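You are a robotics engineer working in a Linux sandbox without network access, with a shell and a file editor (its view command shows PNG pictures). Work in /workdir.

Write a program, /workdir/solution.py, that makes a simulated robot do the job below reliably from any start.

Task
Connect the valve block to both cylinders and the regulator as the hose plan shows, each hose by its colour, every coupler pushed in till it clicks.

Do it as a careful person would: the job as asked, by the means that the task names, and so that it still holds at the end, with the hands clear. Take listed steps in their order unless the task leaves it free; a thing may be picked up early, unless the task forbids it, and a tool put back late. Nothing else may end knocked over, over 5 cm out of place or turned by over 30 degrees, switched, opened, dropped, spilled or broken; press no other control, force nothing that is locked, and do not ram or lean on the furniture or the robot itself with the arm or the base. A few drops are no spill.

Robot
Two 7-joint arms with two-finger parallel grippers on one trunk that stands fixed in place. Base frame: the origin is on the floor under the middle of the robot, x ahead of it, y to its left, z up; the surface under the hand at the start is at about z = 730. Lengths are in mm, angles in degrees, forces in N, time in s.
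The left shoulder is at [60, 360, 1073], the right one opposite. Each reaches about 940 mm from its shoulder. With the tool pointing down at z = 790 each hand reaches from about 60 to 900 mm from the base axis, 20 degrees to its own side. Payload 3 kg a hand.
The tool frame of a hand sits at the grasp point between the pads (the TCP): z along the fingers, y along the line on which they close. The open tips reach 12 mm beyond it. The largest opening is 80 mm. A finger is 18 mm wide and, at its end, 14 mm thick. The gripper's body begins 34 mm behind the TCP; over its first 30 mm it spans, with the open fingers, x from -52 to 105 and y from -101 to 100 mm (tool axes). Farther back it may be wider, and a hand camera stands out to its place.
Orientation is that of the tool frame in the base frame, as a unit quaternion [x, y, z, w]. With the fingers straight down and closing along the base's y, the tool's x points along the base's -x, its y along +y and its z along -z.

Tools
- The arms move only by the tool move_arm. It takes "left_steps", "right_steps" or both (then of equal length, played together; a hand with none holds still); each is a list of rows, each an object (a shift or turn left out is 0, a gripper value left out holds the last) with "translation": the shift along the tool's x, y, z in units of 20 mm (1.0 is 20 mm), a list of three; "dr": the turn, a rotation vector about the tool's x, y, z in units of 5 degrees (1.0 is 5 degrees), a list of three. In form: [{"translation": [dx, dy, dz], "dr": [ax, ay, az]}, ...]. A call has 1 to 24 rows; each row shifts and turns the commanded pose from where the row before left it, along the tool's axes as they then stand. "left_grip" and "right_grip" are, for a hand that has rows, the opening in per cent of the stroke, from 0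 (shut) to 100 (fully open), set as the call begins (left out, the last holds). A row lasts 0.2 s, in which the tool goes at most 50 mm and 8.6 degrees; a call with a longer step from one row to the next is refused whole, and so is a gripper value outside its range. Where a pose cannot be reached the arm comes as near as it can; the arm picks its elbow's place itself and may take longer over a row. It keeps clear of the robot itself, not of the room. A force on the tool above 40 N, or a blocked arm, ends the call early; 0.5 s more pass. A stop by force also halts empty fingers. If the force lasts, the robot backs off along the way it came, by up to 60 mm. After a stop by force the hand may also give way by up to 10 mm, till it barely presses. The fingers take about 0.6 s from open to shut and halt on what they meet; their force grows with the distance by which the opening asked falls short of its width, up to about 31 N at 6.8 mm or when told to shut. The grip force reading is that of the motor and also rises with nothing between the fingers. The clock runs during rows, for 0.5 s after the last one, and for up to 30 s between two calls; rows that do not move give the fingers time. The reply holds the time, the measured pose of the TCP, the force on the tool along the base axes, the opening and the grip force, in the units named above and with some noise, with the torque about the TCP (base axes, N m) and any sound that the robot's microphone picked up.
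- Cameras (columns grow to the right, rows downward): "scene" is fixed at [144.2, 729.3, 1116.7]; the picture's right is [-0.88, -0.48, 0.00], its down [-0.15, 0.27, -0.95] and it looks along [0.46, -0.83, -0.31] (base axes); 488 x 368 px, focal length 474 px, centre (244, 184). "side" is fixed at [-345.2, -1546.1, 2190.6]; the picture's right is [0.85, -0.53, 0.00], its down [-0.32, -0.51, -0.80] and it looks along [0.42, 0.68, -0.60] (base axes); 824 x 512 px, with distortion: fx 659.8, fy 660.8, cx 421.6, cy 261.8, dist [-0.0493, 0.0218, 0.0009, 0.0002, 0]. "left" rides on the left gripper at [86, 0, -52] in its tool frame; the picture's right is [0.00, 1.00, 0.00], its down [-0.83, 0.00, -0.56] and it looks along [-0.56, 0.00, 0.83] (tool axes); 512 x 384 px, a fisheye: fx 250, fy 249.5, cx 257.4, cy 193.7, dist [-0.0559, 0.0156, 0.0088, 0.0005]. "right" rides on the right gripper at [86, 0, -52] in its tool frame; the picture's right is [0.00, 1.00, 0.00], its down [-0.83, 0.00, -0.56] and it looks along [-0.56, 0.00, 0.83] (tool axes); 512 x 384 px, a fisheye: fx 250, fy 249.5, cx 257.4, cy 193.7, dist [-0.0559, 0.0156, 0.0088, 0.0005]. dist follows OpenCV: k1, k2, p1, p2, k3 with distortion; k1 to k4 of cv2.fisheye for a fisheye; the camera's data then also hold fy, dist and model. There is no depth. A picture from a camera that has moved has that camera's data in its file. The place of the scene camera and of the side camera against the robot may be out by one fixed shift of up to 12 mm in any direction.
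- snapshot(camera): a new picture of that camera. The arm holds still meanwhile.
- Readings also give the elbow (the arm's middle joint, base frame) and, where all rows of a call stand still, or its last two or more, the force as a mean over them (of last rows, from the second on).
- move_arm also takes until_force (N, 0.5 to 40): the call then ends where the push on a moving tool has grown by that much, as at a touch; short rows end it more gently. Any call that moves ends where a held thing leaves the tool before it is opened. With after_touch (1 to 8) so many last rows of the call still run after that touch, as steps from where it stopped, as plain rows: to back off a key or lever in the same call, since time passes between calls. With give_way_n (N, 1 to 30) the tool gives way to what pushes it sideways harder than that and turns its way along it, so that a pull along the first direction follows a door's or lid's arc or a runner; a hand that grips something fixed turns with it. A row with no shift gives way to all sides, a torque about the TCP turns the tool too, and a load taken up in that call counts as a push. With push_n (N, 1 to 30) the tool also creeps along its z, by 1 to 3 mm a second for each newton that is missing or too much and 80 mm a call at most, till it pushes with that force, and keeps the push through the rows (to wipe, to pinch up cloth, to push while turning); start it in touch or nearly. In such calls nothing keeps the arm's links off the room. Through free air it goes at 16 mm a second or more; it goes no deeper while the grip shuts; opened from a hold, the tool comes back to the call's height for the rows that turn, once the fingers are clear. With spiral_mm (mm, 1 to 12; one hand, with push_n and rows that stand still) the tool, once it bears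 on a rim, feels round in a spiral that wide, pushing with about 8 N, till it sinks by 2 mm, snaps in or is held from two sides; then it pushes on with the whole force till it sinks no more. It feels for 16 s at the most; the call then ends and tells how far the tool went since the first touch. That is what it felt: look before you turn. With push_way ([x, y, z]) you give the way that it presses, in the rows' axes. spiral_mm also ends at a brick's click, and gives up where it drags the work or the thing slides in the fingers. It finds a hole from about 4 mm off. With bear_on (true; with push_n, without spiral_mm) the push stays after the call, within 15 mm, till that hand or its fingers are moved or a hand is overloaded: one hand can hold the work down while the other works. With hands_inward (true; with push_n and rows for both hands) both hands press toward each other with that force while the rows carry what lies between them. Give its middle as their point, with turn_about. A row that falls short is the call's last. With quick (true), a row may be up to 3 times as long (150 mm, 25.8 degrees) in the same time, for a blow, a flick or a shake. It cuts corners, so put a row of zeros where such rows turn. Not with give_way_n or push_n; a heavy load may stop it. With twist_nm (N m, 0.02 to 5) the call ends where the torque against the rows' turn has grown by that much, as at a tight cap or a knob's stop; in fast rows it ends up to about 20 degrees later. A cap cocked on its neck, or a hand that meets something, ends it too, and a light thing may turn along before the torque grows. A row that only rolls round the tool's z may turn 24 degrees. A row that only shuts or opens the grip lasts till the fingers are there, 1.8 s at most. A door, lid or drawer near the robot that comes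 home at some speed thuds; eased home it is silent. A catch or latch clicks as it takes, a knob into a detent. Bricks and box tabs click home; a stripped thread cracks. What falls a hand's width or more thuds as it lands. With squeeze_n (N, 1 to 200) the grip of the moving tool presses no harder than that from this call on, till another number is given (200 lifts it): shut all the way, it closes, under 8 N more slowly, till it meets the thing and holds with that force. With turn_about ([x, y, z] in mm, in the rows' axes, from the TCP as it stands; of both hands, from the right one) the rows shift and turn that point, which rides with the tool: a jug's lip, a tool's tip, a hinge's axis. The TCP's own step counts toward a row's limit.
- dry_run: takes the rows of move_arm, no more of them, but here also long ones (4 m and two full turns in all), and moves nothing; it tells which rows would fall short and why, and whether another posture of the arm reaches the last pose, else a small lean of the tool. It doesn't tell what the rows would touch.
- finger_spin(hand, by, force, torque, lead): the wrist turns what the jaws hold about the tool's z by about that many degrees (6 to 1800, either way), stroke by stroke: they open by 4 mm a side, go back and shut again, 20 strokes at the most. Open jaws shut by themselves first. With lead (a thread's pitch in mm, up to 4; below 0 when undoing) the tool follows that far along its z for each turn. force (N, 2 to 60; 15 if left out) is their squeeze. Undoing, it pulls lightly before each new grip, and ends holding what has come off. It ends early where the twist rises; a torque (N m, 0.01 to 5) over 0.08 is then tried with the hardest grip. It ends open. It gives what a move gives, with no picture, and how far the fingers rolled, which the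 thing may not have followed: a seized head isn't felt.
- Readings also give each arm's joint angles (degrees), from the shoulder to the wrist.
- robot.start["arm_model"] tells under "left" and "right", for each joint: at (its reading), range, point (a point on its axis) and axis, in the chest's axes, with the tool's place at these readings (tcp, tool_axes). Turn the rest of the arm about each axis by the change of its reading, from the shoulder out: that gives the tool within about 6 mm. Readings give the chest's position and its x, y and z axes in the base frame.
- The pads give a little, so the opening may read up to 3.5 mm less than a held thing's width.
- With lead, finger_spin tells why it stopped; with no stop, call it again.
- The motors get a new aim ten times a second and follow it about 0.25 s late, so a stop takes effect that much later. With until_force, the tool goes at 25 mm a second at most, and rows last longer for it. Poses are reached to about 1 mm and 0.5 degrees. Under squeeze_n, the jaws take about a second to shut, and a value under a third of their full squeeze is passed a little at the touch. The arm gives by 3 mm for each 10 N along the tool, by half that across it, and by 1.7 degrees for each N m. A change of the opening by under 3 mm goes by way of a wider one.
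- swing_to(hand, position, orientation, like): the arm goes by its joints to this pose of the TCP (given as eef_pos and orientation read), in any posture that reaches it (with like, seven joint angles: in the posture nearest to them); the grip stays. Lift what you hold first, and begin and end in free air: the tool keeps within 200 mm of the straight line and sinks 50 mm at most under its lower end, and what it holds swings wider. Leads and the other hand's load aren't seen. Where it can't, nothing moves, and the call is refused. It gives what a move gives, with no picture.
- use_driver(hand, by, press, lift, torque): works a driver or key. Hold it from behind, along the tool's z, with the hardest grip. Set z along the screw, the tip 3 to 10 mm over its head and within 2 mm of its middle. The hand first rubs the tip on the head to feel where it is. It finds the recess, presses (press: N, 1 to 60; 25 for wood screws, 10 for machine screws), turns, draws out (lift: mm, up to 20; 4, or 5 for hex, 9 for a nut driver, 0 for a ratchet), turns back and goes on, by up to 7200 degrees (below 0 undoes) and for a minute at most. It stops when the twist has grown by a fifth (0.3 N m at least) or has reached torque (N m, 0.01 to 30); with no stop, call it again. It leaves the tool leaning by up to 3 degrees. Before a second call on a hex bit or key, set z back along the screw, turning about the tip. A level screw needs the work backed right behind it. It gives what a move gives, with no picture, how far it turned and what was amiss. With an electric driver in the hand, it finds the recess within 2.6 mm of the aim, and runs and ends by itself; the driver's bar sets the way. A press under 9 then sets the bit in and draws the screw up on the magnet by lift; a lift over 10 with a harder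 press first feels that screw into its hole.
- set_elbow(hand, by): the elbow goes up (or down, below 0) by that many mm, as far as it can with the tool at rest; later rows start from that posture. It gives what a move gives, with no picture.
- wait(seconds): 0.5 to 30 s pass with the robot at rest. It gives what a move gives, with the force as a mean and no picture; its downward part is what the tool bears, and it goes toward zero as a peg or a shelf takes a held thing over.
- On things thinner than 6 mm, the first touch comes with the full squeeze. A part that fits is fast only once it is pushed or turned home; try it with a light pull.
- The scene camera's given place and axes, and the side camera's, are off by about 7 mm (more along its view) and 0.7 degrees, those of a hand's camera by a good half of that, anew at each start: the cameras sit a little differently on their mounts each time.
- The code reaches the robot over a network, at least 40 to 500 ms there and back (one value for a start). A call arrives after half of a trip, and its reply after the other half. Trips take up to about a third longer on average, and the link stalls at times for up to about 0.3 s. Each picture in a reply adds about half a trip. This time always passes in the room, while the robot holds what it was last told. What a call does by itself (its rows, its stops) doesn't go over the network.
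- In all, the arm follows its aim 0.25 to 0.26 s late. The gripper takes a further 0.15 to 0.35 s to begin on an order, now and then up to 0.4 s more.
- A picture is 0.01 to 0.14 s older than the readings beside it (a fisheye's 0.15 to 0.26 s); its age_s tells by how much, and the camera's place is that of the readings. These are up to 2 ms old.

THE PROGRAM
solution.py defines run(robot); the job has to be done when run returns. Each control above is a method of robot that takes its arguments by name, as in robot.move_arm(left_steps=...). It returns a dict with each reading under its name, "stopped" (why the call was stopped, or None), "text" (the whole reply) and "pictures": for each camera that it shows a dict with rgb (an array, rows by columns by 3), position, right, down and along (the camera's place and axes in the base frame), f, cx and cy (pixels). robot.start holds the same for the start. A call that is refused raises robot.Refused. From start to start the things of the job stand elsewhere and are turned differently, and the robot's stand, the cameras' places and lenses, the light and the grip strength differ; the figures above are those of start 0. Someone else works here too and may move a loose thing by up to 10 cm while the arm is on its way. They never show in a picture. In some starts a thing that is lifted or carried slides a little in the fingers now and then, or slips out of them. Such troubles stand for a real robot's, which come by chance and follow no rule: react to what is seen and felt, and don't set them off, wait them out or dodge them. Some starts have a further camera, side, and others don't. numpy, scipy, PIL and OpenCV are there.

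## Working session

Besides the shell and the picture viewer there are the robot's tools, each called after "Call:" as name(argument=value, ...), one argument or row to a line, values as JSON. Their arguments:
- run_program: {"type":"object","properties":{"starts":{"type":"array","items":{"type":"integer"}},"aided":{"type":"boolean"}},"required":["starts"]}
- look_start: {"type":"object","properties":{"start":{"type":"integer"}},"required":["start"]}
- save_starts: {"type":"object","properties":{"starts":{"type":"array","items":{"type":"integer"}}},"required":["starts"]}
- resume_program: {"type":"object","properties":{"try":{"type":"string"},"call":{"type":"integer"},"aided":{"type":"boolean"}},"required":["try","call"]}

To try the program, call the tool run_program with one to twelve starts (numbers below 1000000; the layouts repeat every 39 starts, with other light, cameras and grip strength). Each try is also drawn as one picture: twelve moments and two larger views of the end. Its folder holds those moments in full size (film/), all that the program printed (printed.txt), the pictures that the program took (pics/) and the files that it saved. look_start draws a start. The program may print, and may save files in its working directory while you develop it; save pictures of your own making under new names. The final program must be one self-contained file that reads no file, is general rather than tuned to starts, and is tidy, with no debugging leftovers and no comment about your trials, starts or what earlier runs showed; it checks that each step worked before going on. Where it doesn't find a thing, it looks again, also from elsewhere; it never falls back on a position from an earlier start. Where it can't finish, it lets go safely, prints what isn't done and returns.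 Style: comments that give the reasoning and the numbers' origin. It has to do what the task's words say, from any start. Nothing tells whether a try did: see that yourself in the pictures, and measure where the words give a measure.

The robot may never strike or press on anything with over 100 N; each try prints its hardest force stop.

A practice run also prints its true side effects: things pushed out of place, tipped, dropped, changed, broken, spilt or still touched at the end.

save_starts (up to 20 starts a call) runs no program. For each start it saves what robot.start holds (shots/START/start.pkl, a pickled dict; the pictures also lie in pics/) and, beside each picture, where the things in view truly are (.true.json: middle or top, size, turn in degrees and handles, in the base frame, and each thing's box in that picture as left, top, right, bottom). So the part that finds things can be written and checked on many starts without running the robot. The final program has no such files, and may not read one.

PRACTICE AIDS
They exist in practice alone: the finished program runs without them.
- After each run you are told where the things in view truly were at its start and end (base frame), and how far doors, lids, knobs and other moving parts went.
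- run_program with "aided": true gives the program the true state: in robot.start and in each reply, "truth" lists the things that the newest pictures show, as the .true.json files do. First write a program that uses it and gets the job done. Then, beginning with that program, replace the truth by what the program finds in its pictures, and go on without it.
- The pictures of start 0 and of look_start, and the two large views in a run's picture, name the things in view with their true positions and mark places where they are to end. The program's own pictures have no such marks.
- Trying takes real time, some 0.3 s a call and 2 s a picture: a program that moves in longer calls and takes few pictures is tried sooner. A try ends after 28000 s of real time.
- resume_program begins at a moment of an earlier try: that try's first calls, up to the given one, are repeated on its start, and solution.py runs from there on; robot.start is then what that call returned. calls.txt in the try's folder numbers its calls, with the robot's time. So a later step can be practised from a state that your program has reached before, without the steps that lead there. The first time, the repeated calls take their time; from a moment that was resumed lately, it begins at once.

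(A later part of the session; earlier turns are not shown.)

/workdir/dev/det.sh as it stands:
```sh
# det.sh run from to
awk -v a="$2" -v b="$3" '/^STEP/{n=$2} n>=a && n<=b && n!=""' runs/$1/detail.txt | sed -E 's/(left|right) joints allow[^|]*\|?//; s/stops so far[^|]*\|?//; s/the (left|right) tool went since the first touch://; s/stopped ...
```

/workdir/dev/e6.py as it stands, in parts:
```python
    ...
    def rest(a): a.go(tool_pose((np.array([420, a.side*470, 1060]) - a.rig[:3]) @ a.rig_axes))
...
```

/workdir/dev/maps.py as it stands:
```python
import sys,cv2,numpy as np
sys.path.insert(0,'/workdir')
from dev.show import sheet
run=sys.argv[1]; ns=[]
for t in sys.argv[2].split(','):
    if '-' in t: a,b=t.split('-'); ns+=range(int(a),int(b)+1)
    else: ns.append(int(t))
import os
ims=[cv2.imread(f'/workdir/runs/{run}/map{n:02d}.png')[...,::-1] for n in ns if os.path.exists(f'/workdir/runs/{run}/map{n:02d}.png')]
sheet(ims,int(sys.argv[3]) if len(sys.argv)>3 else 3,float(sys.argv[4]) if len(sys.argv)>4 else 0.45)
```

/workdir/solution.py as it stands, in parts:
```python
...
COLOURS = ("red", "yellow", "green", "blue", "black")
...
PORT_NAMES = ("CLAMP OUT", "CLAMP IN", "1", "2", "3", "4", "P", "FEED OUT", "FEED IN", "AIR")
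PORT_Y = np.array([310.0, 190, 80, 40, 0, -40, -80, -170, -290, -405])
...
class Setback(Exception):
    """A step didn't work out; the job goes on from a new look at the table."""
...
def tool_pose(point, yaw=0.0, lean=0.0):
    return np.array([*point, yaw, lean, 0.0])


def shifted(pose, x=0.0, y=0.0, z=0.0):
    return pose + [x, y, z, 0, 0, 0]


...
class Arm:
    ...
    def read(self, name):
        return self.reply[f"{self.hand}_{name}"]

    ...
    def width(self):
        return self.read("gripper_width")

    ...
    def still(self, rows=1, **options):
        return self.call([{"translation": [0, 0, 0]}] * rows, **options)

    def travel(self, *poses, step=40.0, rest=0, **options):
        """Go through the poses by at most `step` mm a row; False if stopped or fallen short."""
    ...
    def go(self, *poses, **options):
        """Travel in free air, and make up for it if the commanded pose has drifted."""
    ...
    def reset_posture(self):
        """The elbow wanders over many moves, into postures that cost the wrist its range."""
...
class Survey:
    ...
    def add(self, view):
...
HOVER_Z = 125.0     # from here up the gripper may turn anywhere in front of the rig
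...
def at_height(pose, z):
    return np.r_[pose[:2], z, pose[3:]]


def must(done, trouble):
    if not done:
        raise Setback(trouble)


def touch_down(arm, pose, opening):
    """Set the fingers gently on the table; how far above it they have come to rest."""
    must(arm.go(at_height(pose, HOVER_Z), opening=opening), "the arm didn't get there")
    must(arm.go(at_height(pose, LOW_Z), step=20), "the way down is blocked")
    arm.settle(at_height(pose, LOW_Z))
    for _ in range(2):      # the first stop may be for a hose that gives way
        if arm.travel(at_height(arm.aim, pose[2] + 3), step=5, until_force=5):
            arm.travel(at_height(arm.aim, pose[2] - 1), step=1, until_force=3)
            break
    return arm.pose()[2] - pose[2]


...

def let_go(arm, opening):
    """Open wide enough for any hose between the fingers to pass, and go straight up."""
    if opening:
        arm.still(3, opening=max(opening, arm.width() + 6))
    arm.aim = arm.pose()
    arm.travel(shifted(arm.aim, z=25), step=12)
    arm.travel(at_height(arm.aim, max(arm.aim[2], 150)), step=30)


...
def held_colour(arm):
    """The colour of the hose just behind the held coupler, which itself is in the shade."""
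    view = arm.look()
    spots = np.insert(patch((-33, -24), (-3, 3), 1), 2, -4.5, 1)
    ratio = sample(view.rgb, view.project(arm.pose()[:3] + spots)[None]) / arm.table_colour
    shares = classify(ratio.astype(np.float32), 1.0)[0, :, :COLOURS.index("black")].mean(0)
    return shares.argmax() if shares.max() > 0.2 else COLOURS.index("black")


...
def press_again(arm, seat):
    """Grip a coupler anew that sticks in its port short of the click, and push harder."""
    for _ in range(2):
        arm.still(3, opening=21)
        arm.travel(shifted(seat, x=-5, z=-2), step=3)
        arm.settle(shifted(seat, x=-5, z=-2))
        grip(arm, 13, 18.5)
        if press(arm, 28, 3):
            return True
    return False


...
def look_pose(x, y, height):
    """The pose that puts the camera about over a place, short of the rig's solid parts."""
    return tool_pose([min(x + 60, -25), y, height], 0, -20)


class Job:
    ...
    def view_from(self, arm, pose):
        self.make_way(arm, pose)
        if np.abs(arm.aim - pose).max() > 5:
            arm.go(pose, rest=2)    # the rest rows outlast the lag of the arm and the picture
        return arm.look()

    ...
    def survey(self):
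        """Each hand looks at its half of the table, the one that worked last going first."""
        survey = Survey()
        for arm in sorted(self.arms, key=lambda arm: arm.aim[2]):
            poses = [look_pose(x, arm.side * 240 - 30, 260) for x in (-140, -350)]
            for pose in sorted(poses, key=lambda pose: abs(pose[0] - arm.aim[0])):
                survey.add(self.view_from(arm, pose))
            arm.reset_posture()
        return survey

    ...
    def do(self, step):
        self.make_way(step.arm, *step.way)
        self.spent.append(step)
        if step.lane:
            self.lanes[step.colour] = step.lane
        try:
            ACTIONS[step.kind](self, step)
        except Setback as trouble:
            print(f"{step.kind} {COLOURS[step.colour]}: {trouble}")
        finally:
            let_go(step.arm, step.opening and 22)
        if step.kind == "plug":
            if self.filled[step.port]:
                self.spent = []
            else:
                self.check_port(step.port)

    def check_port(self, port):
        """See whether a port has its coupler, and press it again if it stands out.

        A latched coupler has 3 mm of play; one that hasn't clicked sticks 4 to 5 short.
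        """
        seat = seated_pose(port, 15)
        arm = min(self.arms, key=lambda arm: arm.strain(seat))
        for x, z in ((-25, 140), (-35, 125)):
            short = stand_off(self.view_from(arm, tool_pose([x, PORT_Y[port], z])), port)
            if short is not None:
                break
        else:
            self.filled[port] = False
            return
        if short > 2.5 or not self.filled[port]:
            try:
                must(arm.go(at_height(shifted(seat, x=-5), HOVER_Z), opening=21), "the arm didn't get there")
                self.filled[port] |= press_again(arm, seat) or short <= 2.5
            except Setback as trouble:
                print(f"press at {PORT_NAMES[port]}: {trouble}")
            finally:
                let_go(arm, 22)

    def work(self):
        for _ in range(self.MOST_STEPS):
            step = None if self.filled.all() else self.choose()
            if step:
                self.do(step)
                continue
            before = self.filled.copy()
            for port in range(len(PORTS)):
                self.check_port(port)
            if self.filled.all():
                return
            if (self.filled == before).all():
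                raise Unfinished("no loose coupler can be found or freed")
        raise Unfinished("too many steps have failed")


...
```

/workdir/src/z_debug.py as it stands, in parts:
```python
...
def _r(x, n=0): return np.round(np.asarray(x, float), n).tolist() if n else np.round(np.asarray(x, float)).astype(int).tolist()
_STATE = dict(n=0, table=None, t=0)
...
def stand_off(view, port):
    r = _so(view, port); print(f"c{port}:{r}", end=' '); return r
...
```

View /workdir/view/a1.png

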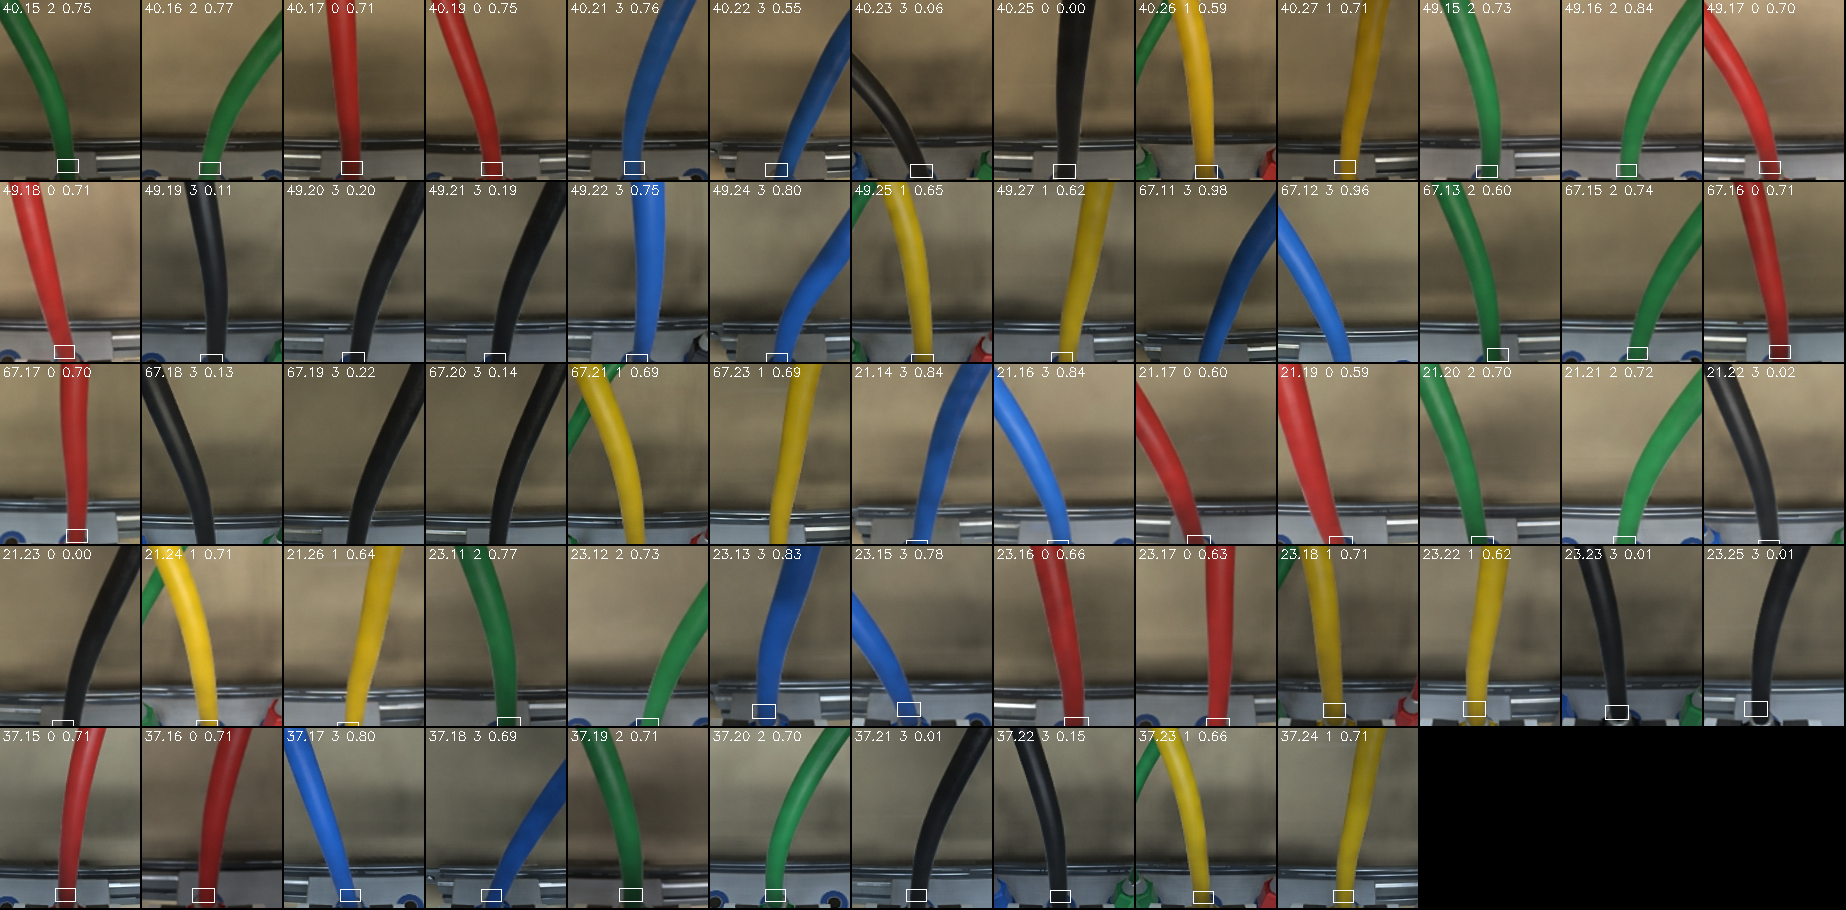

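View /workdir/view/a.png

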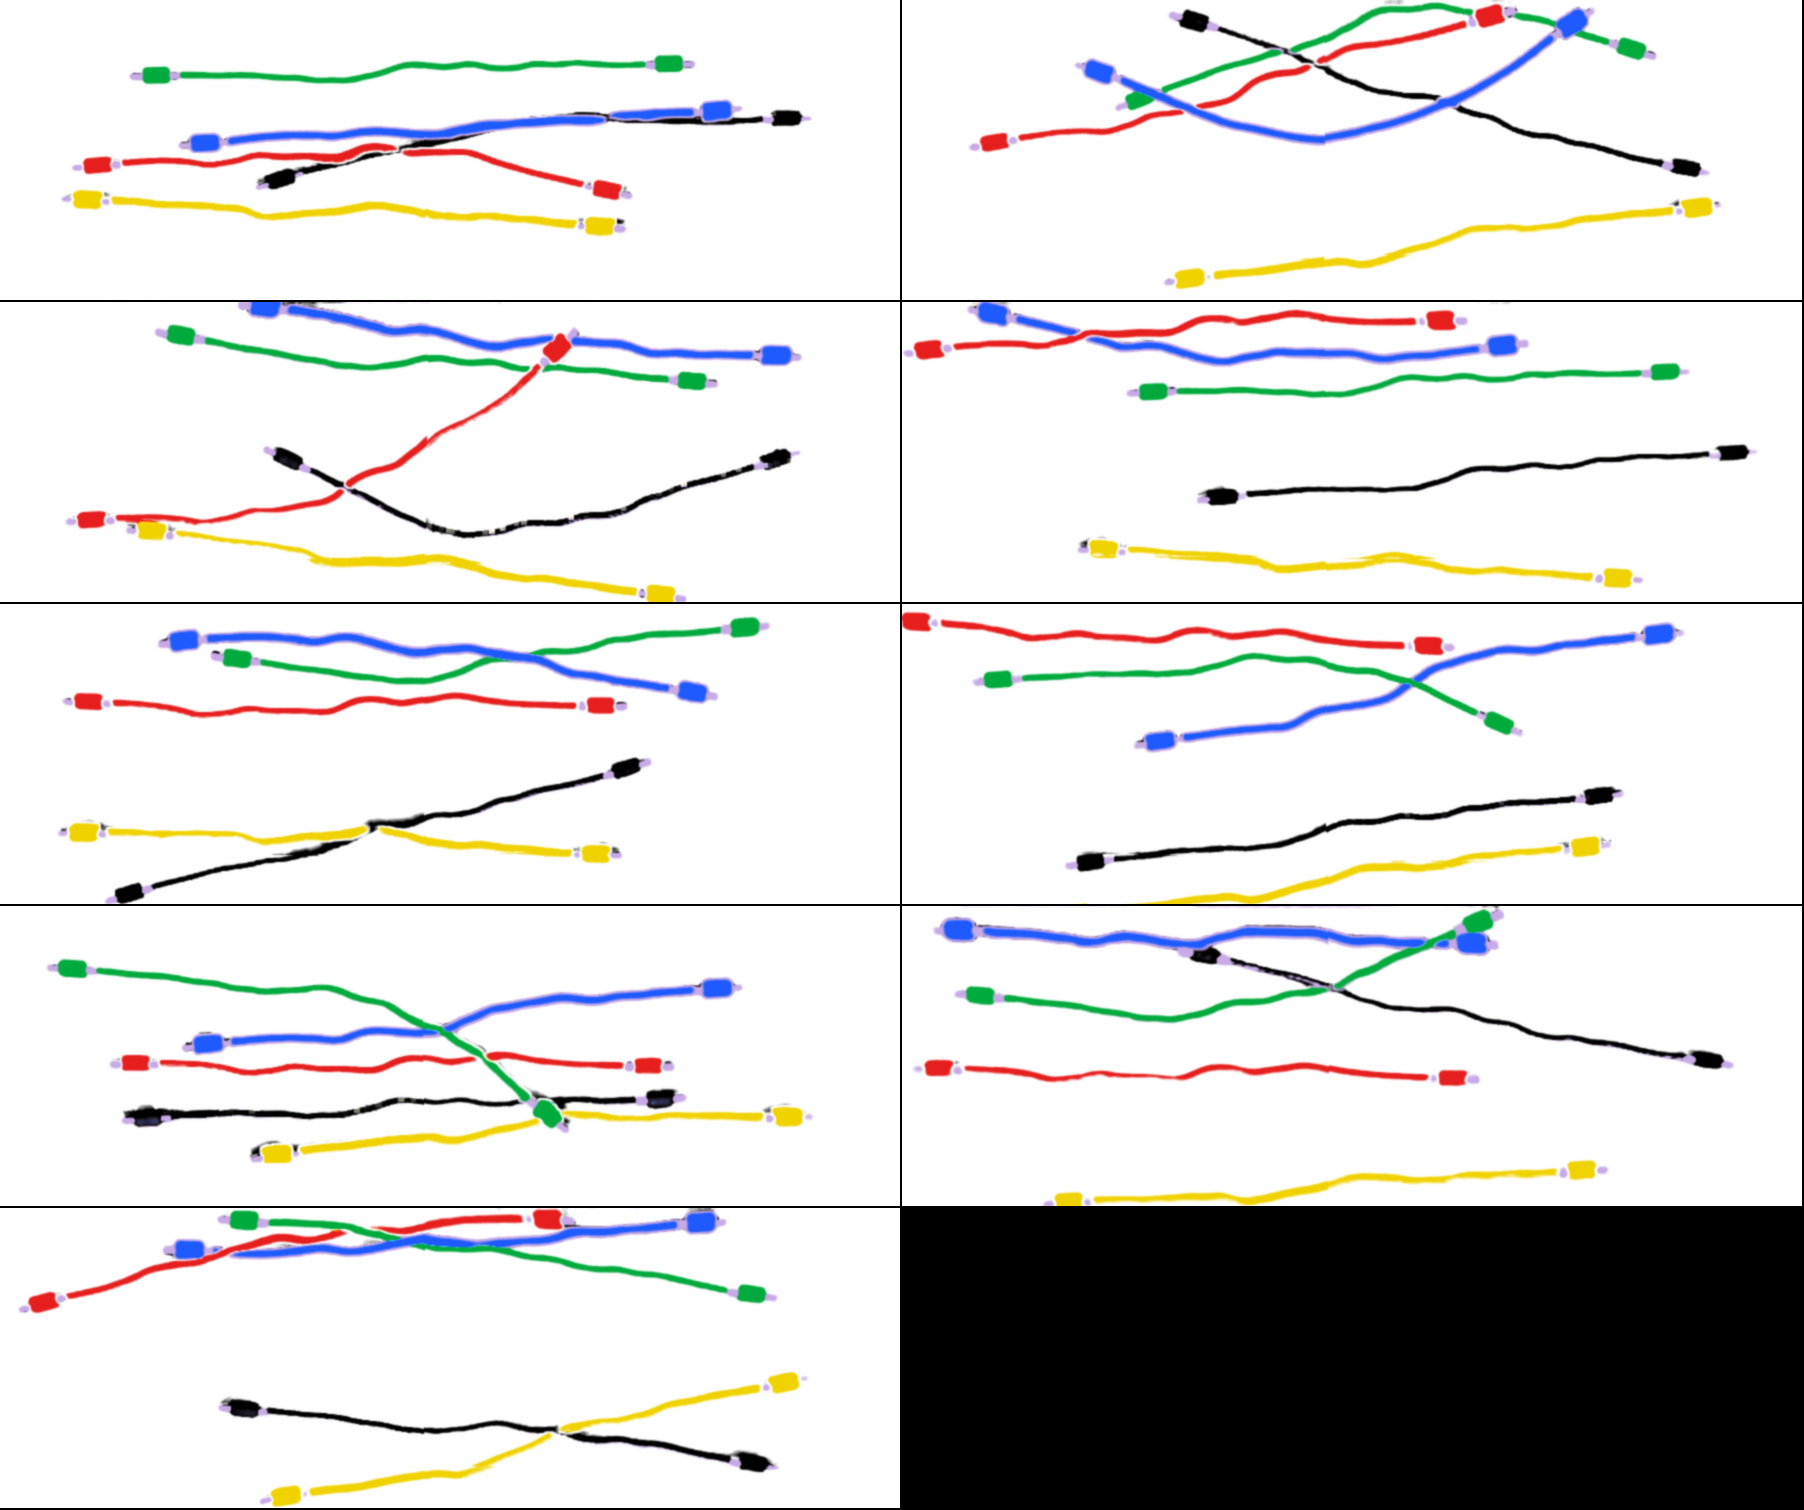

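```bash
cd /workdir; python dev/maps.py 017_start23 11-26 4 0.4; cp view/a.png view/a1.png; python dev/maps.py 017_start49 15-27 4 0.4; for x in "49 17" "49 24" "21 17" "23 13" "23 25"; do set -- $x; bash dev/det.sh 017_start$1 $2 $2 330 | grep -E "STEP|spiral" | sed -E 's/F \[/F[/; s/\{[^}]*\}//' ; done
```

```text
STEP 17 plug red left 1 [-274, 256, 14, 93, 15, 0] [-20, 190, 52, 0, 15, 0]
825.3 l 3  [-24.4, 189.2, 46.1, -0.2, 13.6, 0.1] F[-7.7, 0.8, -0.8] w 15.0 j [45, 46, -26, 109, 38, 20, -7]   [7.2, 0.7, -5.7] |  stop3 it sank and bears again, or is held from two sides
837.8 l 3  [-17.2, 189.4, 52.7, -0.3, 10.7, 0.1] F[-8.9, -1.4, 0.8] w 13.6 j [44, 46, -27, 106, 35, 25, -5]   [7.7, -0.1, 3.4] | heard: snap |  stop3 it sank and bears again, or is held from two sides
STEP 24 plug blue right 9 [-310, -318, 14, -76, 15, 0] [-20, -405, 52, 0, 15, 0]
1187.8 r 3  [-24.8, -406.9, 53.2, 1.8, 14.1, 0.0] F[-6.7, -0.0, -0.3] w 15.9 j [-139, -53, 133, 111, 75, 34, -56]   [3.1, -1.7, 1.6] |  stop3 it sank and bears again, or is held from two sides
1205.4 r 3  [-20.7, -405.8, 48.5, -0.1, 14.2, 1.1] F[-8.4, 0.5, 1.1] w 15.4 j [-139, -54, 133, 110, 76, 35, -54]   [4.7, -0.3, -1.0] | heard: snap |  stop3 it sank and bears again, or is held from two sides
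STEP 17 plug red left 1 [-275, 300, 14, 90, 15, 0] [-20, 190, 52, 0, 15, 0]
802.1 l 3  [-23.6, 190.5, 49.0, 0.2, 13.3, 0.1] F[-6.6, 0.6, -0.6] w 15.7 j [52, 49, -30, 105, 39, 24, -1]   [8.3, 0.6, -1.4] | stop3 it sank and bears again, or is held from two sides
815.4 l 3  [-19.2, 190.4, 51.7, -0.5, 13.7, 1.1] F[-9.1, -1.0, 1.2] w 13.9 j [52, 49, -30, 104, 37, 24, 0]   [5.5, 0.1, 1.6] | heard: snap | stop3 it sank and bears again, or is held from two sides
STEP 13 plug blue right 9 [-258, -246, 14, -81, 15, 0] [-20, -405, 52, 0, 15, 0]
791.1 r 3  [-21.1, -405.8, 52.6, 1.0, 14.4, 0.2] F[-6.6, 0.7, -0.8] w 16.0 j [5, 38, -8, 116, 28, 13, -28]   [5.2, -1.1, 1.3] |  stop3 it sank and bears again, or is held from two sides
804.5 r 3  [-16.8, -405.0, 48.0, 0.1, 11.9, 0.6] F[-12.5, 0.5, 0.9] w 15.6 j [6, 39, -10, 114, 26, 17, -25]   [8.2, 0.1, -1.0] | heard: snap |  stop3 it sank and bears again, or is held from two sides
STEP 25 plug black right 8 [-352, -309, 14, -101, 15, 0] [-20, -290, 52, 0, 15, 0]
1427.9 r 3  [-22.1, -290.2, 50.1, -0.1, 13.9, 0.0] F[-5.2, 0.1, -0.9] w 16.0 j [-139, -46, 146, 113, 57, 22, -34]   [6.9, 0.0, -0.3] |  stop3 it sank and bears again, or is held from two sides
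1441.4 r 3  [-18.1, -289.9, 51.1, -0.5, 12.1, 1.2] F[-11.6, -0.6, 1.1] w 14.4 j [-136, -48, 143, 111, 60, 28, -34]   [7.6, -0.3, 0.7] | heard: snap |  stop3 it sank and bears again, or is held from two sides
```

View /workdir/view/a1.png

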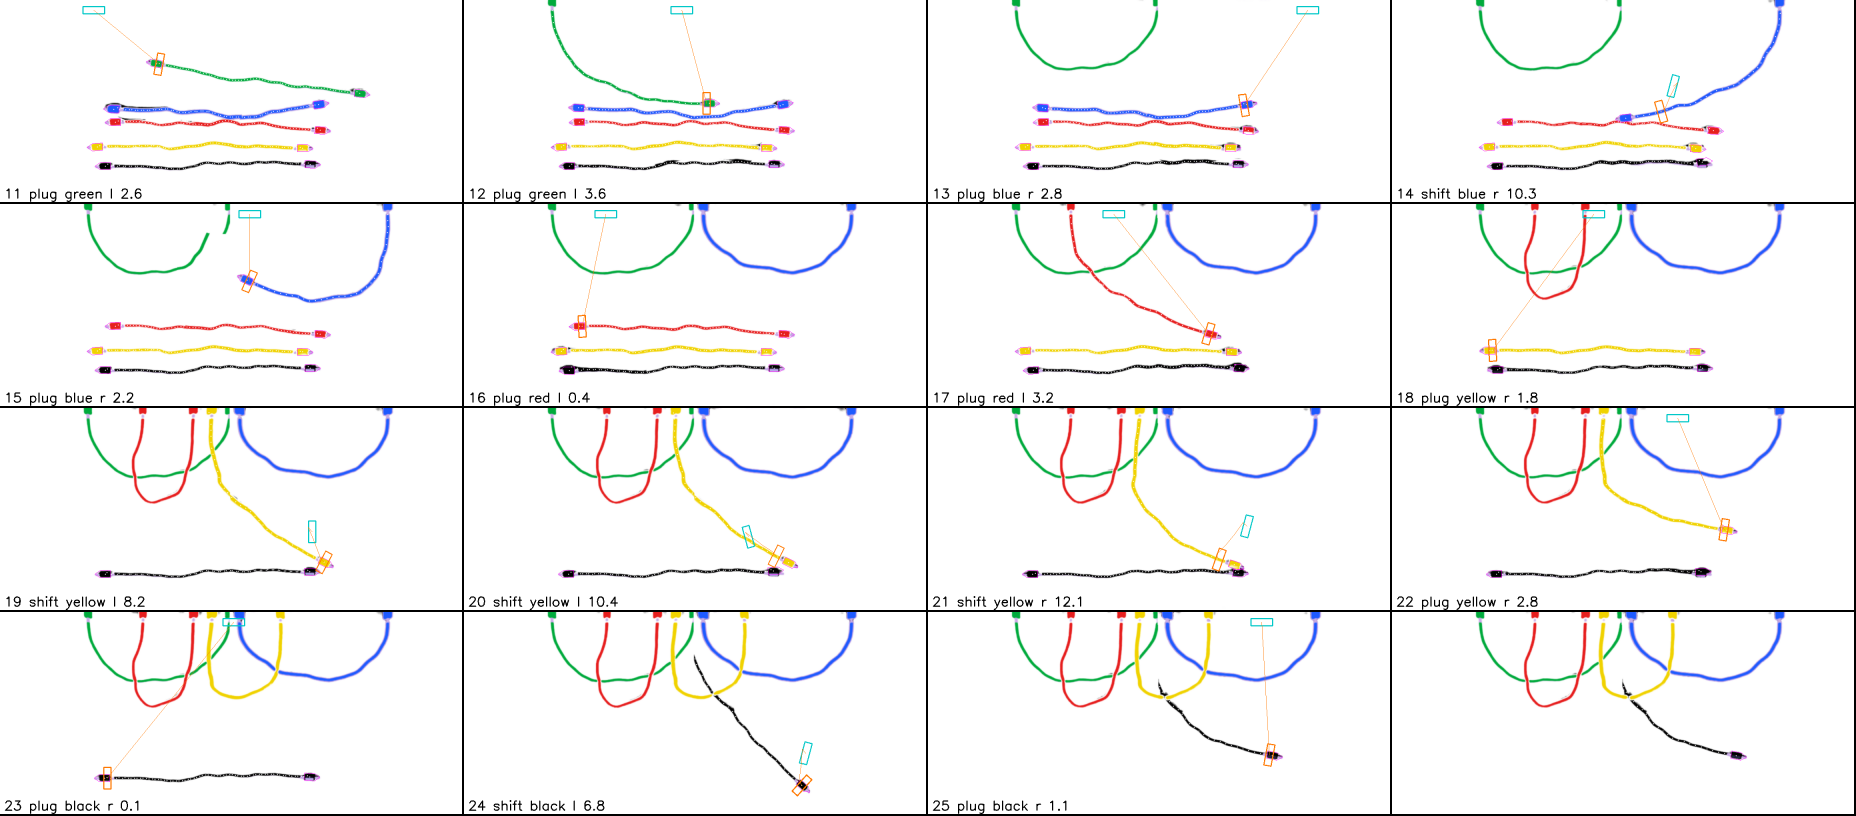

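View /workdir/view/a.png

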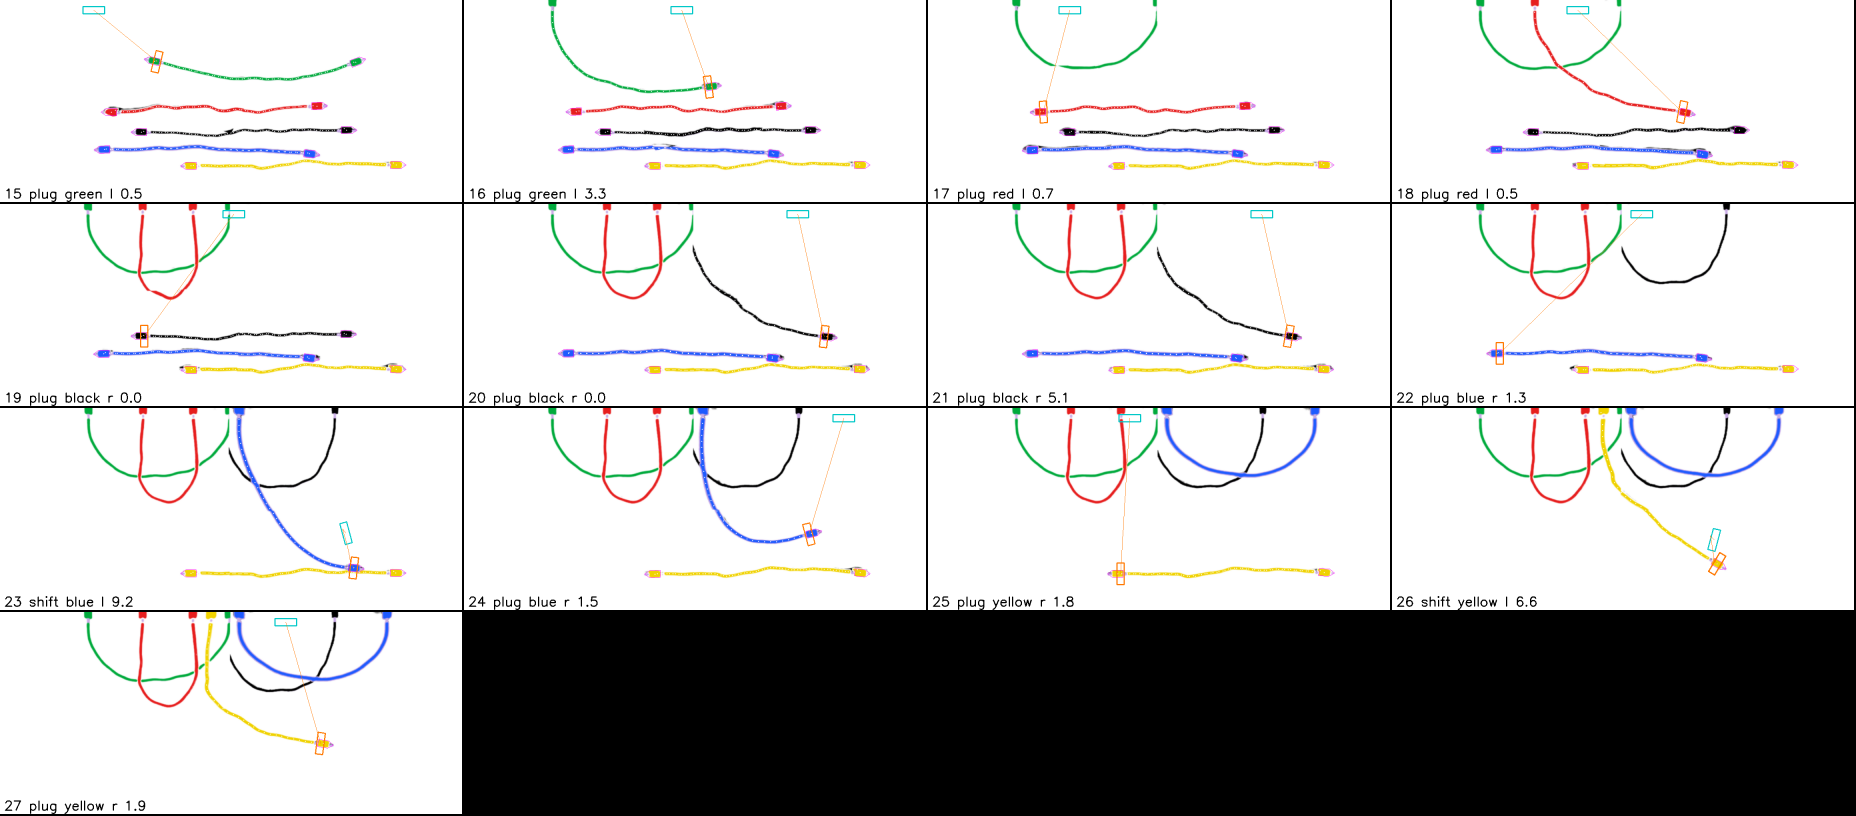

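```bash
cd /workdir; cat > dev/ed.py <<'E'
def sub(f,a,b,n=1):
    s=open(f'/workdir/src/{f}.py').read(); assert s.count(a)>=1,(f,a); open(f'/workdir/src/{f}.py','w').write(s.replace(a,b) if n==0 else s.replace(a,b,n))
def cut(f,a,b,new=''):
    s=open(f'/workdir/src/{f}.py').read(); i=s.index(a); j=s.index(b,i); open(f'/workdir/src/{f}.py','w').write(s[:i]+new+s[j:])
E
python - <<'E'
from dev.ed import *
sub('i_hands','''    """Set the fingers gently on the table; how far above it they have come to rest."""''','''    """Lower the fingers to just over the table; how far above it they have come to rest.

    They keep off it, as the stiff arm jolts when they close while touching.
    """''')
sub('i_hands','arm.travel(at_height(arm.aim, pose[2] - 1), step=1, until_force=3)','arm.travel(shifted(arm.aim, z=pose[2] + 0.9 - arm.pose()[2]), step=1, until_force=3)')
sub('i_hands','''def let_go(arm, opening):''','''def let_go(arm):''')
sub('i_hands','''    if opening:
        arm.still(3, opening=max(opening, arm.width() + 6))''','''    arm.still(3, opening=max(22, arm.width() + 6))''')
sub('i_hands','shares.max() > 0.2 else','shares.max() > 0.38 else')
sub('i_hands','''    """The colour of the hose just behind the held coupler, which itself is in the shade."""''','''    """The colour of the hose just behind the held coupler, which itself is in the shade.

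    A coloured hose fills over half of the patch; the bluish metal beside it under a quarter.
    """''')
sub('i_hands','arm.travel(shifted(seat, x=-5, z=-2), step=3)','must(arm.travel(shifted(seat, x=-5, z=-2), step=5, until_force=10), "the fingers don\'t get round it")')
sub('j_job','''            poses = [look_pose(x, arm.side * 240 - 30, 260) for x in (-140, -350)]
            for pose in sorted(poses, key=lambda pose: abs(pose[0] - arm.aim[0])):
                survey.add(self.view_from(arm, pose))
            arm.reset_posture()''','''            inner, outer = (look_pose(x, arm.side * 240 - 30, 260) for x in (-140, -350))
            for pose in sorted((inner, outer), key=lambda pose: abs(pose[0] - arm.aim[0])):
                survey.add(self.view_from(arm, pose))
                if pose is outer:       # out here the hand has room to stray
                    arm.reset_posture()''')
sub('j_job','''            print(f"{step.kind} {COLOURS[step.colour]}: {trouble}")
        finally:
            let_go(step.arm, step.opening and 22)''','''            print(f"{step.kind} {COLOURS[step.colour]}: {trouble}")
            self.spent.append(step)     # a step that fails counts double
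        finally:
            let_go(step.arm)''')
cut('j_job','        for x, z in ((-25, 140), (-35, 125)):','    def work(self)','''        for x, z in ((-25, 140), (-35, 125), (-25, 150)):
            short = stand_off(self.view_from(arm, tool_pose([x, PORT_Y[port], z])), port)
            home = short is not None and short <= 2.5
            if home and self.filled[port]:
                return
            if short is not None:
                try:
                    must(arm.go(at_height(shifted(seat, x=-5), HOVER_Z)), "the arm didn't get there")
                    self.filled[port] |= press_again(arm, seat) or home
                except Setback as trouble:
                    print(f"press at {PORT_NAMES[port]}: {trouble}")
                finally:
                    let_go(arm)
        self.filled[port] &= home

''')
s=open('src/z_debug.py').read()
s+='''
INJECT = False
if INJECT:
    _carry = carry
    _rng = np.random.default_rng()
    def carry(arm, *poses, **options):
        st = _STATE['step']
        if st.kind == 'plug' and _rng.random() < 0.3 and _STATE.get('drops', 0) < 4:
            _STATE['drops'] = _STATE.get('drops', 0) + 1
            f = _rng.uniform(0.4, 2.0); k = int(f)
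            p = poses[k] + (poses[k + 1] - poses[k]) * (f - k)
            arm.go(*poses[:k + 1], p, **options)
            arm.still(4, opening=24); arm.travel(shifted(arm.aim, z=25)); arm.still(3, opening=0)
            raise Setback(f"DROP at {_r(p[:4])}")
        return _carry(arm, *poses, **options)
'''
open('src/z_debug.py','w').write(s)
E
cat build.sh; ./build.sh; sed -i 's/^INJECT = False/INJECT = True/' solution.py; python -c "import solution"
```

```text
#!/bin/bash
cd /workdir
if [ "$1" = final ]; then cat src/[a-y]_*.py > solution.py; else cat src/[a-z]_*.py > solution.py; fi
python -m py_compile solution.py && wc -l solution.py
1299 solution.py
```

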